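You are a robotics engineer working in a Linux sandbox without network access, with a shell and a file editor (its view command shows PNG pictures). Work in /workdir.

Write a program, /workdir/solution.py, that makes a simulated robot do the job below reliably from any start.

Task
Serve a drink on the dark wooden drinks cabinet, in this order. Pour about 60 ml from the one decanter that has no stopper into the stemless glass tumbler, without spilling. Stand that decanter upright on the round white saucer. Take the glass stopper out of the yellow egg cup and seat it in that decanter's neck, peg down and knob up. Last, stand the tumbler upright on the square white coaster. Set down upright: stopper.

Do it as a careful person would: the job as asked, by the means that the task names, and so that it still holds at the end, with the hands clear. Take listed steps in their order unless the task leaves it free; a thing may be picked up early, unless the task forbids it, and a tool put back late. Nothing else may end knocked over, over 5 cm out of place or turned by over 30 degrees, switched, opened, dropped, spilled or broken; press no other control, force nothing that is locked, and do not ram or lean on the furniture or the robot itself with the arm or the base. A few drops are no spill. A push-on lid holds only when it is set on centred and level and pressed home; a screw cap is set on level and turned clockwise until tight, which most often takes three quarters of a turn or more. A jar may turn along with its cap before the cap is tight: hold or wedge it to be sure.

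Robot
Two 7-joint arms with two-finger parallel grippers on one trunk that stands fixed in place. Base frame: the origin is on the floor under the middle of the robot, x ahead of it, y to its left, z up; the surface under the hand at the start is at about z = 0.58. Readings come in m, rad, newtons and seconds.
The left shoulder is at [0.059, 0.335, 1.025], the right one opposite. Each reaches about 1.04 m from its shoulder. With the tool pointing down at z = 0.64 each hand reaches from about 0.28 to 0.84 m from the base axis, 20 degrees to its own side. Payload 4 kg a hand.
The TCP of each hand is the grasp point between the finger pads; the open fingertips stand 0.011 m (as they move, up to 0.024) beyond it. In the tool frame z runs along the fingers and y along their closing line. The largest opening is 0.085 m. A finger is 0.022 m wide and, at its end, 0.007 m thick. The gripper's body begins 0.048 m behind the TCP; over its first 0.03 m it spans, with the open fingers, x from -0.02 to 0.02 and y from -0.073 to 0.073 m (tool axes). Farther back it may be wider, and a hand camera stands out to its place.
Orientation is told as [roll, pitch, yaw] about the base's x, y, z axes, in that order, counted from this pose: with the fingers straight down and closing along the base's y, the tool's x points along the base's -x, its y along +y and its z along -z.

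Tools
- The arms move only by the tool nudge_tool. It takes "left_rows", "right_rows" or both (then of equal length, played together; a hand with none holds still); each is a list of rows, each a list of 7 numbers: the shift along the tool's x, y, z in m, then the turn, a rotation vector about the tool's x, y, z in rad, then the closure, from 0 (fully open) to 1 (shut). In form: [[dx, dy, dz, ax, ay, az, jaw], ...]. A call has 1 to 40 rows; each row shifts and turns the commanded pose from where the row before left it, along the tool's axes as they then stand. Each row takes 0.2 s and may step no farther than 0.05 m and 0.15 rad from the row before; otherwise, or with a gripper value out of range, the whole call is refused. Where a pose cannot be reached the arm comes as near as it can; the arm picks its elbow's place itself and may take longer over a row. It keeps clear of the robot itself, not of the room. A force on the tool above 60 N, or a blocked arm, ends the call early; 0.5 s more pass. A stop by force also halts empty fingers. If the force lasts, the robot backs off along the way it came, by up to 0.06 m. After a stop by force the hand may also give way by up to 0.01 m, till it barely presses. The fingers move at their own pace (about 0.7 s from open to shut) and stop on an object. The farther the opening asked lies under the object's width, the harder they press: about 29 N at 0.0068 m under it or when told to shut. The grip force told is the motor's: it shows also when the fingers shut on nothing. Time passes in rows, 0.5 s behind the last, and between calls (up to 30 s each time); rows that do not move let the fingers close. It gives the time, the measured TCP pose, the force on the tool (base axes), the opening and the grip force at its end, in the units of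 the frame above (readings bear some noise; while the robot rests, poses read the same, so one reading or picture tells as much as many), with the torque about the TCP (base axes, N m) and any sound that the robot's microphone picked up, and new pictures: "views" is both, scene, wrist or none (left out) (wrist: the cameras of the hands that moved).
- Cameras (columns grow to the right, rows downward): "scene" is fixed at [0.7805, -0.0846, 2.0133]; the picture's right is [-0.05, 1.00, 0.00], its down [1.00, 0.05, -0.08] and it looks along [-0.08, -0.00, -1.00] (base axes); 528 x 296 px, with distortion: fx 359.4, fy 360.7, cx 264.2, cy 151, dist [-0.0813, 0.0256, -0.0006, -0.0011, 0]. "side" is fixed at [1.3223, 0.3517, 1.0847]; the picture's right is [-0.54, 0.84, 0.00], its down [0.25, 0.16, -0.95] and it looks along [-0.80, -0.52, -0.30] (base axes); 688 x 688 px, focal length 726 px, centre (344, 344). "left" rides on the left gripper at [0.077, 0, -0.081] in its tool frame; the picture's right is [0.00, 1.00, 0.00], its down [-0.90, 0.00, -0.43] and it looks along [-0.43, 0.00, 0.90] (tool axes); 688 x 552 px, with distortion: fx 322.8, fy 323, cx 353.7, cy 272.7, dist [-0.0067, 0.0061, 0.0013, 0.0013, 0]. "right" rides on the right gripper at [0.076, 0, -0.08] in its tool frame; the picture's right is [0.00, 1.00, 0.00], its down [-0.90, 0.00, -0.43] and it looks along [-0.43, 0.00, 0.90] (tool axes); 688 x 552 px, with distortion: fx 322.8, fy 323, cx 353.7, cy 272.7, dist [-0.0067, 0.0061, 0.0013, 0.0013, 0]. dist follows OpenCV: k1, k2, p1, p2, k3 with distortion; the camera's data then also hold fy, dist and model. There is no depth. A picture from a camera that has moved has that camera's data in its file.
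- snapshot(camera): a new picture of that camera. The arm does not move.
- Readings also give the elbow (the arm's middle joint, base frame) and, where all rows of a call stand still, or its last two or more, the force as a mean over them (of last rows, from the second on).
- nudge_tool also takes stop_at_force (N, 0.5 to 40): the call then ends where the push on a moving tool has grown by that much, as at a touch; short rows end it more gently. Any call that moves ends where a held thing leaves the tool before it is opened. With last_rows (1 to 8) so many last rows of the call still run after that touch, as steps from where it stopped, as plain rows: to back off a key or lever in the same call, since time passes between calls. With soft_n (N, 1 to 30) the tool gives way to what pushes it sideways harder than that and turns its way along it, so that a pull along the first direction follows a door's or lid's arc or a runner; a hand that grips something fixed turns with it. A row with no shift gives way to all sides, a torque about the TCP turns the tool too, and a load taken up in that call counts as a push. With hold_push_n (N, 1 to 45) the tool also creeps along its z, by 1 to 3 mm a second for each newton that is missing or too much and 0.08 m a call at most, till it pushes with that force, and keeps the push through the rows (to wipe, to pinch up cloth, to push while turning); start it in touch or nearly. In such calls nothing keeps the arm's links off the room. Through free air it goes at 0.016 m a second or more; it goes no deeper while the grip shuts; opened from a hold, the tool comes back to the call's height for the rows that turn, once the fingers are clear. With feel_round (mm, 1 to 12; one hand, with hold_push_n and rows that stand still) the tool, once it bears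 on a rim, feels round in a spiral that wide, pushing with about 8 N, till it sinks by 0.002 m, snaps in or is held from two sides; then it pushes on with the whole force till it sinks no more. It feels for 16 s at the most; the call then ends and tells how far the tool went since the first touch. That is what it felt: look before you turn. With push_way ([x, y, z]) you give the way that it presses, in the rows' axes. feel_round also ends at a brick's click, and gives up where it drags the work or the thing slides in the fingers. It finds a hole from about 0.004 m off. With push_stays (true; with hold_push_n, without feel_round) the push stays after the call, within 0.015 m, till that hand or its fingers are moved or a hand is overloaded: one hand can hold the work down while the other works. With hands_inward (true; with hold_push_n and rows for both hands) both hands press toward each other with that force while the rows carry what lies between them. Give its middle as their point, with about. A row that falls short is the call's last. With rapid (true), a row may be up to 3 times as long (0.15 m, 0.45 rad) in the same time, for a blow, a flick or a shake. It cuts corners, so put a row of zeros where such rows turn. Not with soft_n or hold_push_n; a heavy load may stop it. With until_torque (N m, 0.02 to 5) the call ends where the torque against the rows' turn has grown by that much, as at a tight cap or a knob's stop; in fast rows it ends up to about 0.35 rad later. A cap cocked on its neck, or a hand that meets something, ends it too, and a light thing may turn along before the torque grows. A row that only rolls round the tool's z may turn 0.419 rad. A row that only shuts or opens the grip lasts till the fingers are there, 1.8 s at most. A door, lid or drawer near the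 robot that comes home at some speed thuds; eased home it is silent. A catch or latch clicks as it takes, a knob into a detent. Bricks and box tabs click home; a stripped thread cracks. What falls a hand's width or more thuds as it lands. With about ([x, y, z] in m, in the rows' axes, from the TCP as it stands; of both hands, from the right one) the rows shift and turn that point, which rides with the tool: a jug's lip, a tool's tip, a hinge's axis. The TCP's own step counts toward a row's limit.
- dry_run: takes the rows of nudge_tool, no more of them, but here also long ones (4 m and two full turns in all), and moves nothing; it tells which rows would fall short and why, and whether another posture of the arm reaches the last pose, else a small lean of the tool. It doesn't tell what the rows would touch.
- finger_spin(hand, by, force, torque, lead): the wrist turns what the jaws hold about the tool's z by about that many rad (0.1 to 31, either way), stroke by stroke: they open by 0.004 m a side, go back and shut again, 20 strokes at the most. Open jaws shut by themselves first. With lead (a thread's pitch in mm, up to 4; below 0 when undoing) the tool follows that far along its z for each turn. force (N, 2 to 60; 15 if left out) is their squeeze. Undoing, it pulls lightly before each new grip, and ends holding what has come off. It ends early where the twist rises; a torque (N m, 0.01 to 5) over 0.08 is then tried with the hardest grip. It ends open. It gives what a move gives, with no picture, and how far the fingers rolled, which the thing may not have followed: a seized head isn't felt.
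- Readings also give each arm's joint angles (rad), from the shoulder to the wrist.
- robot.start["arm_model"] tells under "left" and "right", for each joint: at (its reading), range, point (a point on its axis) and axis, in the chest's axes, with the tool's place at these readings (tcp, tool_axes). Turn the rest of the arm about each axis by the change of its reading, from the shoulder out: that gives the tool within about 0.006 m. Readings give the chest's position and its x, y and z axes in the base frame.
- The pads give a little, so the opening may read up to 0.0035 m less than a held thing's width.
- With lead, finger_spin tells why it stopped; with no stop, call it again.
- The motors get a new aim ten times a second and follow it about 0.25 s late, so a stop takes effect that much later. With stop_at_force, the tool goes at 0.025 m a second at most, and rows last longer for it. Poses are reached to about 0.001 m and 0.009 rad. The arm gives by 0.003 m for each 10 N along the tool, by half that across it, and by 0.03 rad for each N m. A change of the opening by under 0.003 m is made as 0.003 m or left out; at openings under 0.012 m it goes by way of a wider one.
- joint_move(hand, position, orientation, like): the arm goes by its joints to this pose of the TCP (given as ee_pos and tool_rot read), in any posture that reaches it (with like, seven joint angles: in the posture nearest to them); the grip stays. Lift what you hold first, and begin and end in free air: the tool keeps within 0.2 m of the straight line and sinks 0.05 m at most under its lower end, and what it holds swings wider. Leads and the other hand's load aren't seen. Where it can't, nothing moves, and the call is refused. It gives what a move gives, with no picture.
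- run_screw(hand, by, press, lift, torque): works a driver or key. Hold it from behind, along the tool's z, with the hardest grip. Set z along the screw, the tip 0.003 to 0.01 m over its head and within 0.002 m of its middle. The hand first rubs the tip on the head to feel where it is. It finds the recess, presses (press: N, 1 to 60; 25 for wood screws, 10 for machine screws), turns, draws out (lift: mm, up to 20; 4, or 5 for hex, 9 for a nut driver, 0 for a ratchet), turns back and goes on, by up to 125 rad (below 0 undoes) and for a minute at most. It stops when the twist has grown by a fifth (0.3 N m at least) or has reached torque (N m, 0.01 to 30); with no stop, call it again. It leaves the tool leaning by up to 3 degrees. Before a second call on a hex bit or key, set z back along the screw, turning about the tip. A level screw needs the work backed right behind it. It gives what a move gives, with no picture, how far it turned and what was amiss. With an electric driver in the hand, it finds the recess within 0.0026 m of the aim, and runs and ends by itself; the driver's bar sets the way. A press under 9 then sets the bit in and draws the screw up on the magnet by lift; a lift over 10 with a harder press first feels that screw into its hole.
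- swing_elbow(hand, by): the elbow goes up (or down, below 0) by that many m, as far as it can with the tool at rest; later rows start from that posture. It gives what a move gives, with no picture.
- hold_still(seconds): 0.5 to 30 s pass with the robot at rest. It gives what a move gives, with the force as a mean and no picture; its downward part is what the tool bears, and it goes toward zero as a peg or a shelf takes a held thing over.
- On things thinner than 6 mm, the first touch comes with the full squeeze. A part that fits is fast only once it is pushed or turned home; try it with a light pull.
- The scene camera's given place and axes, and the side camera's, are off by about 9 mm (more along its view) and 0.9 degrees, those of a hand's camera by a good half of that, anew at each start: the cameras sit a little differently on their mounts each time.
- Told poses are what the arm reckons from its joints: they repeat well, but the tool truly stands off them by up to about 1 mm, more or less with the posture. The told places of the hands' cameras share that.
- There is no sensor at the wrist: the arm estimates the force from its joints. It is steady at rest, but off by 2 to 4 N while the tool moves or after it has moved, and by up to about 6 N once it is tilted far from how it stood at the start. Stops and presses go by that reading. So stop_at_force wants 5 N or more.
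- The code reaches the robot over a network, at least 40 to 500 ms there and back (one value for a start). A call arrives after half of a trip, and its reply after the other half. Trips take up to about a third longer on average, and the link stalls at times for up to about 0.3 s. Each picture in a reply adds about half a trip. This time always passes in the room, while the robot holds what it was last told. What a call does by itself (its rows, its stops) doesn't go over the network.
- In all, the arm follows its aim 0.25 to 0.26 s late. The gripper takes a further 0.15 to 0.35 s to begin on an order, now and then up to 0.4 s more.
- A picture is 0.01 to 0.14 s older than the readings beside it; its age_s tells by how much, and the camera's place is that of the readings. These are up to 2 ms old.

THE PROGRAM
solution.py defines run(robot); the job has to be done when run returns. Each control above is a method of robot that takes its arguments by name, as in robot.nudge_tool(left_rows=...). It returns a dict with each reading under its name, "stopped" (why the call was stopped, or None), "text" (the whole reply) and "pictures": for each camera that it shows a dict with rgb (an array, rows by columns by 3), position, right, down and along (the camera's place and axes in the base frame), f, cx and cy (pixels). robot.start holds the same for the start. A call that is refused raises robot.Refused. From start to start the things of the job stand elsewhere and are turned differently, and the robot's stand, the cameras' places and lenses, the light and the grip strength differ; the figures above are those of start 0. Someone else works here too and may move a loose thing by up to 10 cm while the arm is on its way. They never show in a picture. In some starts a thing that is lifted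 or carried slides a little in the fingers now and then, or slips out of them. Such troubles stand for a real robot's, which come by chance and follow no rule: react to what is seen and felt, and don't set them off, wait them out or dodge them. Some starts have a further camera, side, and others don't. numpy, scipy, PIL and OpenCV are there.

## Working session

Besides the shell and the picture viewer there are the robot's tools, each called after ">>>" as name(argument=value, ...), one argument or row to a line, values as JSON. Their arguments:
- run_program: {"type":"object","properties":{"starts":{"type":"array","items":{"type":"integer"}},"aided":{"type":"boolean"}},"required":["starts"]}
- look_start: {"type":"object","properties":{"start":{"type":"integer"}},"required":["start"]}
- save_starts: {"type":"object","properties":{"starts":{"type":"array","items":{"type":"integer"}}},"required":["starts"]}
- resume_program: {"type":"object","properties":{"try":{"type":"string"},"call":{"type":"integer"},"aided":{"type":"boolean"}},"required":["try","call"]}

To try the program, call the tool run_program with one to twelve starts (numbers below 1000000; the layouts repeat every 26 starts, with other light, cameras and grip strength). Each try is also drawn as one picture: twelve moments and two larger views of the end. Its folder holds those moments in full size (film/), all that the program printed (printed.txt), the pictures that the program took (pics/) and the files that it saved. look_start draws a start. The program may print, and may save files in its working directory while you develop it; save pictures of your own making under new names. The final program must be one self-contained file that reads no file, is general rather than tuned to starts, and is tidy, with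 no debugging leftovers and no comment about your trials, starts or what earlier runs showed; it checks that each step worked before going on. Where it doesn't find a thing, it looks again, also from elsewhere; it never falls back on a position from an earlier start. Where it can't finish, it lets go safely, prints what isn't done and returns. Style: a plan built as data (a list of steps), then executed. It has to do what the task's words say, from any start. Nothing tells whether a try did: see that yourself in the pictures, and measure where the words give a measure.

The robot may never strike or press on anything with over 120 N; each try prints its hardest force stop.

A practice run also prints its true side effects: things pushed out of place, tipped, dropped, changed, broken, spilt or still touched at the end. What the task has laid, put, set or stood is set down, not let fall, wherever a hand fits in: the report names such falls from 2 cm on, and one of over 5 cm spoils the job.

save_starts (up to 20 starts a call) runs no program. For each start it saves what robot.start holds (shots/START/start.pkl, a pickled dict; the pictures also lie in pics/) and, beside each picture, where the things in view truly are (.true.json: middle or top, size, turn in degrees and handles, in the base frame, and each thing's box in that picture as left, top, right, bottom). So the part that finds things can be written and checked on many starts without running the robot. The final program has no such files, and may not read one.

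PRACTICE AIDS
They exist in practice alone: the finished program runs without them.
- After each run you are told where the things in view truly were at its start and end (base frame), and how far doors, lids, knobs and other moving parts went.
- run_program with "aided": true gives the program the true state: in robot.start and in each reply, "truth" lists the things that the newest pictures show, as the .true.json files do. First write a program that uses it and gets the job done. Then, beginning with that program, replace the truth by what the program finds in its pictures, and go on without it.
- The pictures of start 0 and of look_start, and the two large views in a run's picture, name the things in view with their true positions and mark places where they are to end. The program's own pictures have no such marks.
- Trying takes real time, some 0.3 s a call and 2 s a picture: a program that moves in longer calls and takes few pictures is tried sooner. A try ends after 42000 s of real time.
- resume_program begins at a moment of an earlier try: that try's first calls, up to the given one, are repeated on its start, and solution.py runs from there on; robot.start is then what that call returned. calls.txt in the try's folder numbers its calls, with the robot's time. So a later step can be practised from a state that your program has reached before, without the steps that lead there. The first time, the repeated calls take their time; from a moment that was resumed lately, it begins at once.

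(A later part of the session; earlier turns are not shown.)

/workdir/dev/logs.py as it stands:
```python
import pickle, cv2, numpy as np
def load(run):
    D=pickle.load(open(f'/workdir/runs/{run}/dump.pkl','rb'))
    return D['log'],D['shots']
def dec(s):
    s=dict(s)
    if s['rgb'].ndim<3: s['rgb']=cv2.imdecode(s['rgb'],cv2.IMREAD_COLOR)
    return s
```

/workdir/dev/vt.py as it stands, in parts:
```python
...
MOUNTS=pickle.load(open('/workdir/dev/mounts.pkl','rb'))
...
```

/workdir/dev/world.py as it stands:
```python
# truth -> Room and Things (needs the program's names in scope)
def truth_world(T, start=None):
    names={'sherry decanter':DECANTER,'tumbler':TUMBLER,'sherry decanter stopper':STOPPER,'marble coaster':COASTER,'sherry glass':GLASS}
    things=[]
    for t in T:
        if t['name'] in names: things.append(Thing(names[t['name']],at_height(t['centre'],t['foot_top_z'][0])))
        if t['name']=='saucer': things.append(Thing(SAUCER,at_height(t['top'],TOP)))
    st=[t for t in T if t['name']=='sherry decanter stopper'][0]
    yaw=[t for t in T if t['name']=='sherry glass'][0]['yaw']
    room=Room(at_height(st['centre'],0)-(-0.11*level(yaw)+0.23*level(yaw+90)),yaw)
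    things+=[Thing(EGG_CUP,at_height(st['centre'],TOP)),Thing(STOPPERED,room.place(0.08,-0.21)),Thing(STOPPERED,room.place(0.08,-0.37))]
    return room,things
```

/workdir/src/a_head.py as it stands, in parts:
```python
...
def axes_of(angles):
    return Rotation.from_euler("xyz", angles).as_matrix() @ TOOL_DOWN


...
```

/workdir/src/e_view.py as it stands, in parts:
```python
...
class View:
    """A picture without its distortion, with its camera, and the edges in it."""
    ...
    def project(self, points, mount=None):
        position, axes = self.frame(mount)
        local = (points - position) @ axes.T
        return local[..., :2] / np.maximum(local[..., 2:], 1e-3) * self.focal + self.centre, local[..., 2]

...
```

View /tmp/o.png

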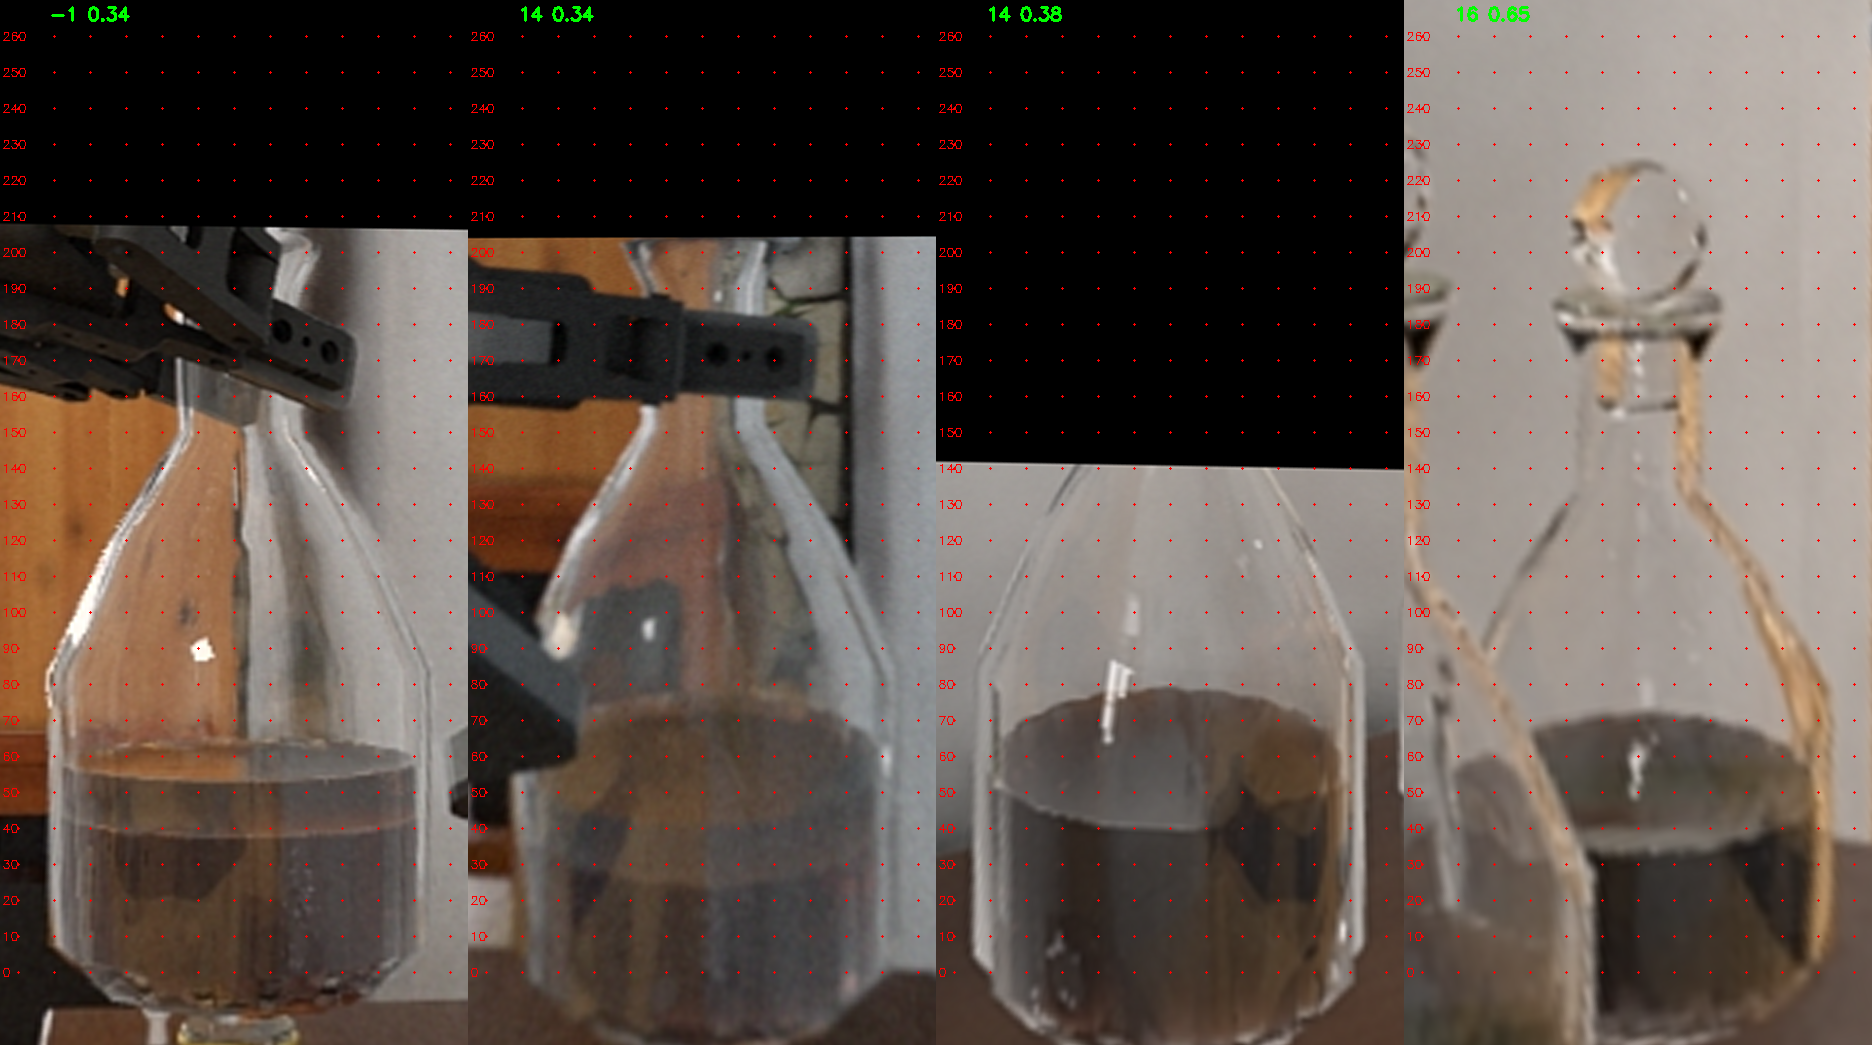

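View /tmp/o2.png

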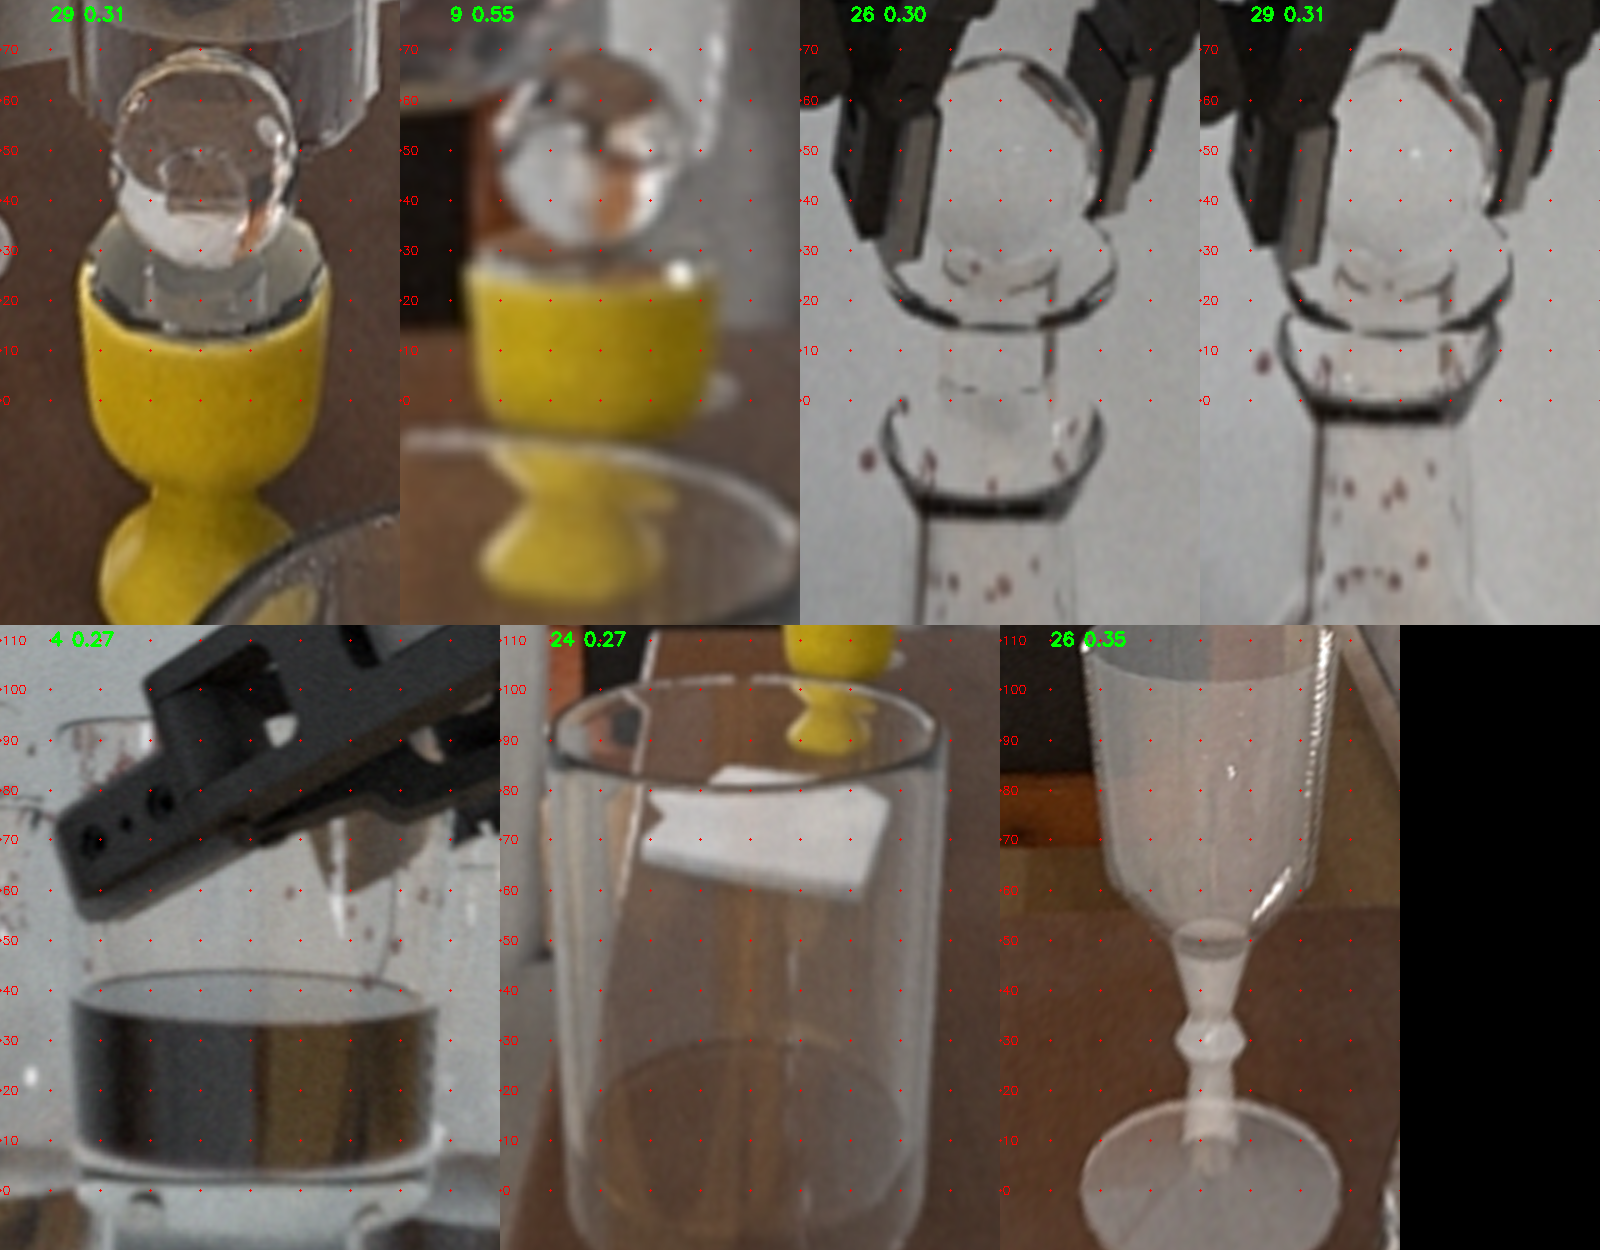

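```bash
cd /workdir && cat > /tmp/v.py <<'E'
exec(open('/workdir/dev/vt.py').read())
def parts(w):
    y=w/2; tip=np.sqrt(0.057**2-(y-0.005)**2)-0.032
    P=[(0.011,[(y,tip),(y+0.008,tip),(y+0.015,tip-0.03),(y+0.015,tip-0.04),(y,tip-0.04)]),
       (0.0195,[(y+0.002,tip-0.036),(y+0.014,tip-0.04),(0.02,-0.08),(0.006,-0.072)]),
       (0.0135,[(y+0.016,tip-0.03),(y+0.03,tip-0.034),(0.072,-0.075),(0.05,-0.08)])]
    return [np.array([(sx*x,s*yy,z) for yy,z in pts for sx in(-1,1)]) for x,pts in P for s in(-1,1)]+[np.array([(x,y,z) for x in(-.02,.02) for y in(-.025,.025) for z in(-.052,-.08)])]
ims=[]
for run,i in (('008_start3',8),('008_start3',50),('008_start7',60),('008_start2',7)):
    s=logs.load(run)[1][i]; v=View(logs.dec(s),MOUNTS[run]); h=s['camera']
    p,R=np.array(s['state'][h+'_ee_pos']),axes_of(s['state'][h+'_tool_rot']); w=s['state'][h+'_gripper_width']
    print(w,(v.told[0]-p)@R, np.round(v.told[1]@R,4).tolist())
    im=(255*(v.rgb[:,:,::-1]/255).clip(0,1)**0.55).astype(np.uint8).copy(); im=cv2.resize(im,None,fx=1.4,fy=1.4)
    for c in parts(w):
        cv2.polylines(im,[cv2.convexHull((1.4*v.project(p+c@R.T)[0]).astype(np.int32))],True,(0,0,255),1)
    ims.append(im[400:])
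cv2.imwrite('/tmp/o.png',np.vstack([np.hstack(ims[:2]),np.hstack(ims[2:])]))
E
python3 /tmp/v.py
```

```text
0.0853 [ 0.07710638  0.00060113 -0.08102731] [[0.001, 1.0, -0.0004], [-0.9016, 0.0007, -0.4325], [-0.4325, 0.0009, 0.9017]]
0.0337 [ 0.07713762  0.00021082 -0.0827514 ] [[-0.0, 1.0, 0.0011], [-0.902, 0.0004, -0.432], [-0.432, -0.001, 0.9019]]
0.0752 [ 0.07740653 -0.00047722 -0.08165501] [[0.0001, 1.0, 0.0009], [-0.9028, 0.0004, -0.4302], [-0.4302, -0.0007, 0.9026]]
0.0851 [ 0.07765088 -0.000267   -0.08121268] [[0.0053, 1.0, 0.0041], [-0.9016, 0.0066, -0.4324], [-0.4325, -0.0014, 0.9016]]
```

View /tmp/o.png

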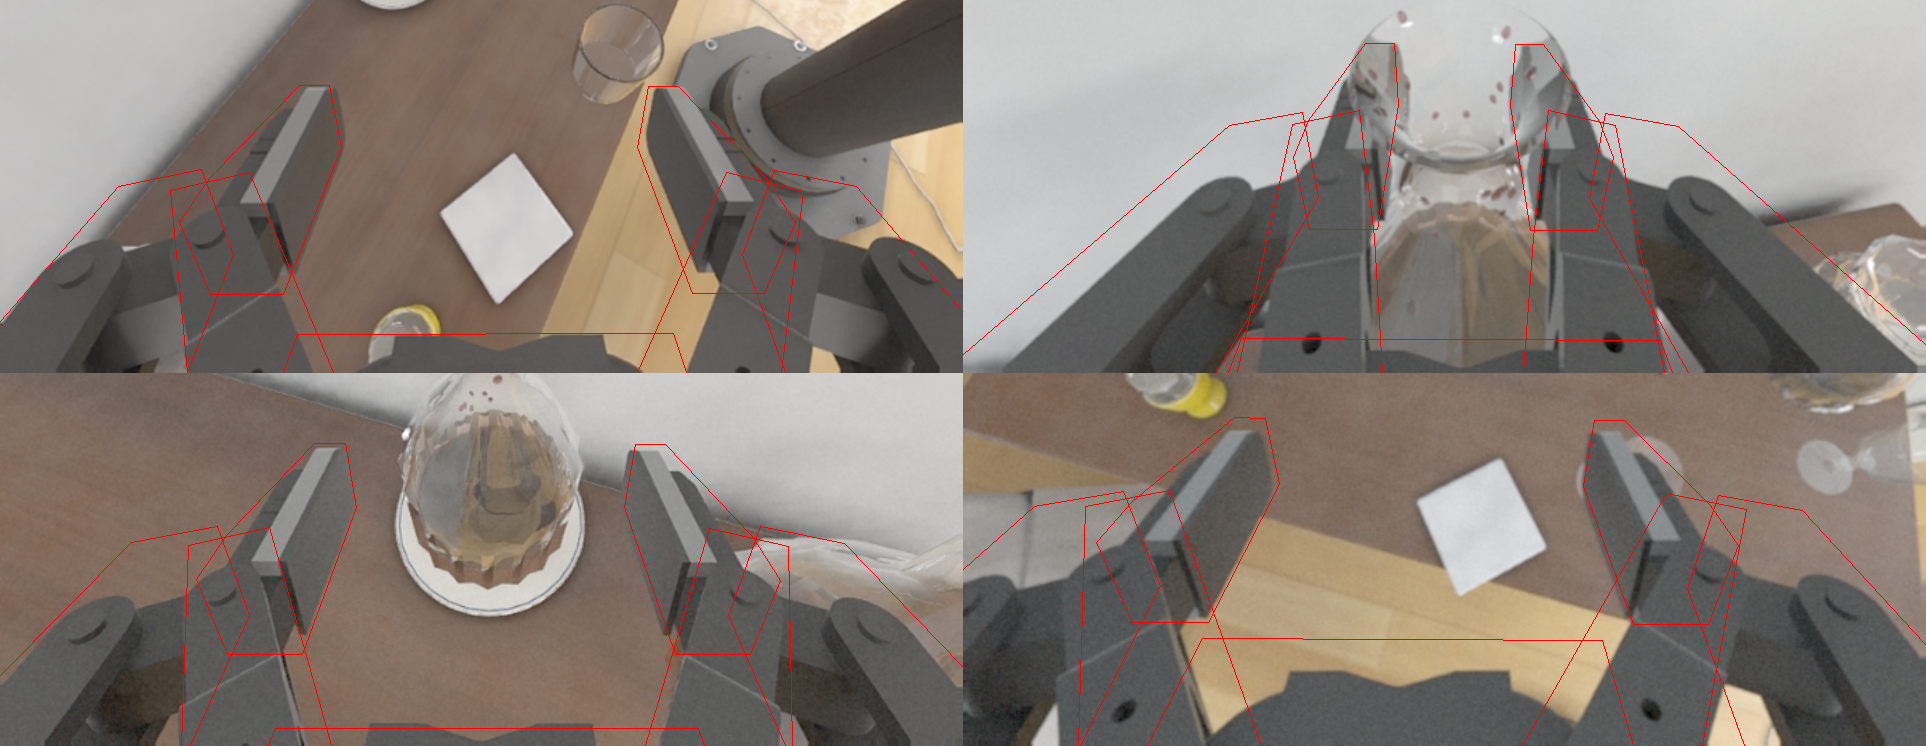

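```bash
cd /workdir && ls -la . src dev runs && cat dev/build.sh && cat src/a_head.py src/b_things.py
```

```text
.:
total 92
drwxr-xr-x  8 agent agent  4096 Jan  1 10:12 .
drwxr-xr-x 22 root  root   4096 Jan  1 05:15 ..
drwxr-xr-x  2 agent agent  4096 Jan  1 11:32 dev
drwxr-xr-x  2 agent agent  4096 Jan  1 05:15 pics
drwxr-xr-x 11 agent agent  4096 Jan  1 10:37 runs
drwxr-xr-x 28 agent agent  4096 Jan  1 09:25 shots
-rw-r--r--  1 agent agent 60676 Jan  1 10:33 solution.py
drwxr-xr-x  2 agent agent  4096 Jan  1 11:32 src
drwxr-xr-x  3 agent agent  4096 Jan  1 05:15 start0

dev:
total 84
drwxr-xr-x 2 agent agent 4096 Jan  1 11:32 .
drwxr-xr-x 8 agent agent 4096 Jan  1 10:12 ..
-rw-r--r-- 1 agent agent 2506 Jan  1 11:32 ba.py
-rw-r--r-- 1 agent agent 3585 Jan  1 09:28 base.py
-rwxr-xr-x 1 agent agent  388 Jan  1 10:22 build.sh
-rw-r--r-- 1 agent agent 1691 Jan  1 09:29 e1.py
-rw-r--r-- 1 agent agent 2216 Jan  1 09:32 e2.py
-rw-r--r-- 1 agent agent 2234 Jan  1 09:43 e3.py
-rw-r--r-- 1 agent agent 3070 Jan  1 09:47 e4.py
-rw-r--r-- 1 agent agent 2697 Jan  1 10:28 fake.py
-rw-r--r-- 1 agent agent  337 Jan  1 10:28 fakeall.sh
-rw-r--r-- 1 agent agent 2168 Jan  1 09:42 kin0.py
-rw-r--r-- 1 agent agent 1865 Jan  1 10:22 logger.py
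-rw-r--r-- 1 agent agent  252 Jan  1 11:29 logs.py
-rw-r--r-- 1 agent agent  713 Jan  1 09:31 mont.py
-rw-r--r-- 1 agent agent 1492 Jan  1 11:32 mounts.pkl
-rw-r--r-- 1 agent agent  691 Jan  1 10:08 truth.py
-rw-r--r-- 1 agent agent 1968 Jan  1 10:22 truth_eyes.py
-rw-r--r-- 1 agent agent 1155 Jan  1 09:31 vis0.py
-rw-r--r-- 1 agent agent 1720 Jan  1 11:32 vt.py
-rw-r--r-- 1 agent agent  830 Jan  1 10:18 world.py

runs:
total 44
drwxr-xr-x 11 agent agent 4096 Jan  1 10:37 .
drwxr-xr-x  8 agent agent 4096 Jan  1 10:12 ..
drwxr-xr-x  4 agent agent 4096 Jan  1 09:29 003_start0
drwxr-xr-x  4 agent agent 4096 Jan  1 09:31 004_start0
drwxr-xr-x  4 agent agent 4096 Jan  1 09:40 005_start0
drwxr-xr-x  4 agent agent 4096 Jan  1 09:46 006_start0
drwxr-xr-x  4 agent agent 4096 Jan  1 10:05 007_start0
drwxr-xr-x  4 agent agent 4096 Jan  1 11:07 008_start0
drwxr-xr-x  4 agent agent 4096 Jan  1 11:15 008_start2
drwxr-xr-x  4 agent agent 4096 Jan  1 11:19 008_start3
drwxr-xr-x  4 agent agent 4096 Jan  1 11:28 008_start7

src:
total 84
drwxr-xr-x 2 agent agent  4096 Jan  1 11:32 .
drwxr-xr-x 8 agent agent  4096 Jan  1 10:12 ..
-rw-r--r-- 1 agent agent  2794 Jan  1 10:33 a_head.py
-rw-r--r-- 1 agent agent  4907 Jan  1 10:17 b_things.py
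-rw-r--r-- 1 agent agent  6412 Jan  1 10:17 c_arm.py
-rw-r--r-- 1 agent agent 17129 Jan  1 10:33 d_plan.py
-rw-r--r-- 1 agent agent  5632 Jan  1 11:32 e_view.py
-rw-r--r-- 1 agent agent  3922 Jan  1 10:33 g_hands.py
-rw-r--r-- 1 agent agent 20849 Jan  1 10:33 h_job.py
#!/bin/bash
cd /workdir
case $1 in
 truth) cat src/a_head.py src/b_things.py src/c_arm.py src/d_plan.py dev/world.py dev/truth_eyes.py src/g_hands.py src/h_job.py dev/logger.py > solution.py;;
 dev) cat src/[a-h]_*.py dev/logger.py > solution.py;;
 final) cat src/[a-h]_*.py > solution.py;;
esac
python3 -c "import ast;ast.parse(open('/workdir/solution.py').read())" && wc -l solution.py
"""Serve a drink on the drinks cabinet.

The program finds the cabinet in the scene picture, surveys its top with the hand cameras and
finds each thing by the outline that its shape must have there. Every motion is tried out on a
model of the arms (reach, joint ranges, shoulder torque, clearance) before it is made. One hand
pours while the other one watches the level in the tumbler. The job itself is the list PLAN.

Lengths are in metres, in the base frame. Headings, dips, tilts and swivels are in degrees.
"""
import warnings
from collections import namedtuple
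from dataclasses import dataclass, field, replace
from functools import partial
from itertools import product

import cv2
import numpy as np
from scipy.optimize import least_squares
from scipy.sparse.csgraph import dijkstra
from scipy.spatial.transform import Rotation

HANDS = ("left", "right")
UP = np.array([0.0, 0.0, 1.0])
TOP = 0.58                          # height of the cabinet's top
CABINET = np.array([0.20, 0.48])    # half its depth and half its length
OPENING = 0.085                     # of a gripper


class Trouble(Exception):
    """A step cannot go on as planned."""


# ------------------------------------------------------------------------------------ geometry

TOOL_DOWN = np.diag([-1.0, 1.0, -1.0])


def unit(v):
    return v / np.linalg.norm(v, axis=-1, keepdims=True)


def dot(a, b):
    return np.sum(a * b, axis=-1)


def apart(a, b):
    """Distance between two places, seen from above."""
    return float(np.hypot(a[0] - b[0], a[1] - b[1]))


def at_height(place, z):
    return np.array([place[0], place[1], z])


def level(heading):
    return np.array([np.cos(np.radians(heading)), np.sin(np.radians(heading)), 0.0])


def bearing(v):
    return float(np.degrees(np.arctan2(v[1], v[0])))


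def turn(vector):
    return cv2.Rodrigues(np.asarray(vector, float))[0]


def turn_between(a, b):
    """Rotation vector, in the axes of a, that takes a to b."""
    return Rotation.from_matrix(np.swapaxes(a, -1, -2) @ b).as_rotvec()


def facing(heading, dip):
    """Tool axes with the fingers along the heading, dipped, closing level, the camera on top."""
    h, d = np.radians(heading), np.radians(dip)
    ch, sh, cd, sd = np.cos(h), np.sin(h), np.cos(d), np.sin(d)
    return np.array([[ch * sd, sh, ch * cd], [sh * sd, -ch, sh * cd], [cd, 0.0, -sd]])


def axes_of(angles):
    return Rotation.from_euler("xyz", angles).as_matrix() @ TOOL_DOWN


def angles_of(axes):
    with warnings.catch_warnings():
        warnings.simplefilter("ignore")
        return Rotation.from_matrix(axes @ TOOL_DOWN).as_euler("xyz")


def ring(radius, z, count):
    a = np.linspace(0, 2 * np.pi, count, endpoint=False)
    return np.column_stack([radius * np.cos(a), radius * np.sin(a), np.full(count, z)])




# ------------------------------------------------------------------------------------ the things

# profile: (height, radius) from the foot up. bulk: (radius, top) of cylinders that enclose it.
Shape = namedtuple("Shape", "name profile bulk")
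# How a thing is taken: the height of the grasp over its foot, how far the TCP stays short of its
# axis, the dips of the fingers, their opening before and on it, and the weight to reckon with.
Grasp = namedtuple("Grasp", "height short dips opening width weight")


def decanter_shape(height):
    profile = ((0, 0.051), (0.085, 0.051), (0.105, 0.044), (0.125, 0.033), (0.151, 0.0155),
               (height - 0.011, 0.0155), (height, 0.0215))
    return Shape("decanter", profile, ((0.053, 0.10), (0.04, 0.135), (0.022, height)))


DECANTER = decanter_shape(0.201)
TUMBLER = Shape("tumbler", ((0, 0.035), (0.092, 0.0395)), ((0.04, 0.092),))
STOPPER = Shape("stopper", ((0, 0.011), (0.025, 0.011), (0.025, 0.024), (0.03, 0.024), (0.051, 0.018),
                            (0.069, 0.005)), ((0.024, 0.032), (0.018, 0.069)))
EGG_CUP = Shape("egg cup", ((0, 0.02), (0.062, 0.025)), ((0.025, 0.062),))
SAUCER = Shape("saucer", ((0, 0.035), (0.017, 0.066)), ((0.066, 0.017),))
COASTER = Shape("coaster", ((0, 0.045), (0.008, 0.045)), ((0.06, 0.008),))
GLASS = Shape("stemmed glass", ((0, 0.022), (0.11, 0.026)), ((0.027, 0.11),))
STOPPERED = Shape("stoppered decanter", DECANTER.profile, ((0.053, 0.10), (0.04, 0.14), (0.025, 0.255)))

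GRASPS = {"decanter": Grasp(0.171, 0.0, (5, 12, 20), 0.075, 0.032, 12.6),
          "stopper": Grasp(0.051, 0.006, (30, 50, 70, 88), 0.065, 0.036, 1.0),
          "tumbler": Grasp(0.069, 0.003, (12, 25, 40), OPENING, 0.077, 3.0)}
# How high the foot of one thing stands over the foot of the thing that bears it.
SEATS = {"saucer": 0.005, "coaster": 0.008, "egg cup": 0.037, "decanter": 0.176}


@dataclass(eq=False)
class Thing:
    shape: Shape
    foot: np.ndarray

    @property
    def name(self):
        return self.shape.name

    @property
    def height(self):
        return self.shape.profile[-1][0]


class Room:
    """What does not move, as blocks in the cabinet's frame: u toward the wall, v to the left."""

    def __init__(self, middle, heading):
        self.middle, self.heading = at_height(middle, 0.0), heading
        self.axes = np.array([level(heading), level(heading + 90), UP])
        self.blocks = [self.block(*b) for b in (
            ((0, 0), 0, CABINET, 0.0, TOP),                     # the cabinet
            ((0.708, 0), 0, (0.5, 3.0), 0.0, 3.0),              # the wall
            ((0.665, 0), 0, (0.5, 3.0), 0.98, 3.0),             # the picture on it
            ((-0.883, 0.711), 26.6, (0.45, 0.45), 0.0, 0.90))]  # the armchair
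        self.blocks.append((np.array([0.035, 0, 0.38]), np.eye(3), np.array([0.14, 0.485, 0.38])))  # the robot's beam
        self.posts = [(-0.05, 0.0, 0.06, 2.0), (0.059, 0.335, 0.06, 1.0), (0.059, -0.335, 0.06, 1.0)]

    def block(self, middle, heading, half, bottom, top):
        heading += self.heading
        return (self.place(*middle, (top + bottom) / 2), np.array([level(heading), level(heading + 90), UP]),
                np.array([*half, (top - bottom) / 2]))

    def place(self, u, v, z=TOP):
        return self.middle + np.array([u, v, z]) @ self.axes

    def inside(self, places):
        """How far places lie inside the edges of the cabinet's top."""
        return (CABINET - np.abs((places - self.middle) @ self.axes[:2].T)).min(axis=-1)

    def spots(self, step, margin):
        us, vs = (np.linspace(margin - h, h - margin, round(2 * (h - margin) / step) + 1) for h in CABINET)
        return np.array([self.place(u, v) for u in us for v in vs])

    def distance(self, points, things, cabinet=True):
        """Distance from points to the nearest piece of the room or of these things."""
        points = points.astype(np.float32)
        x, y, z = np.moveaxis(points, -1, 0).copy()
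        nearest = np.full(x.shape, np.inf, np.float32)
        for middle, axes, half in self.blocks[0 if cabinet else 1:]:
            sides = [np.abs(float(a) * x + float(b) * y + float(c) * z - float(middle @ (a, b, c))) - float(h)
                     for (a, b, c), h in zip(axes, half)]
            nearest = np.minimum(nearest, outside(*sides))
        for cx, cy, radius, top in self.posts + [(*t.foot[:2], r, t.foot[2] + h) for t in things for r, h in t.shape.bulk]:
            across = np.sqrt((x - float(cx)) ** 2 + (y - float(cy)) ** 2)
            nearest = np.minimum(nearest, outside(across - radius, z - float(top)))
        return nearest


def outside(*sides):
    """Signed distance to a body, from the signed distances to its faces."""
    deepest = sides[0]
    for side in sides[1:]:
        deepest = np.maximum(deepest, side)
    return np.sqrt(sum(np.maximum(side, 0) ** 2 for side in sides)) + np.minimum(deepest, 0)
```

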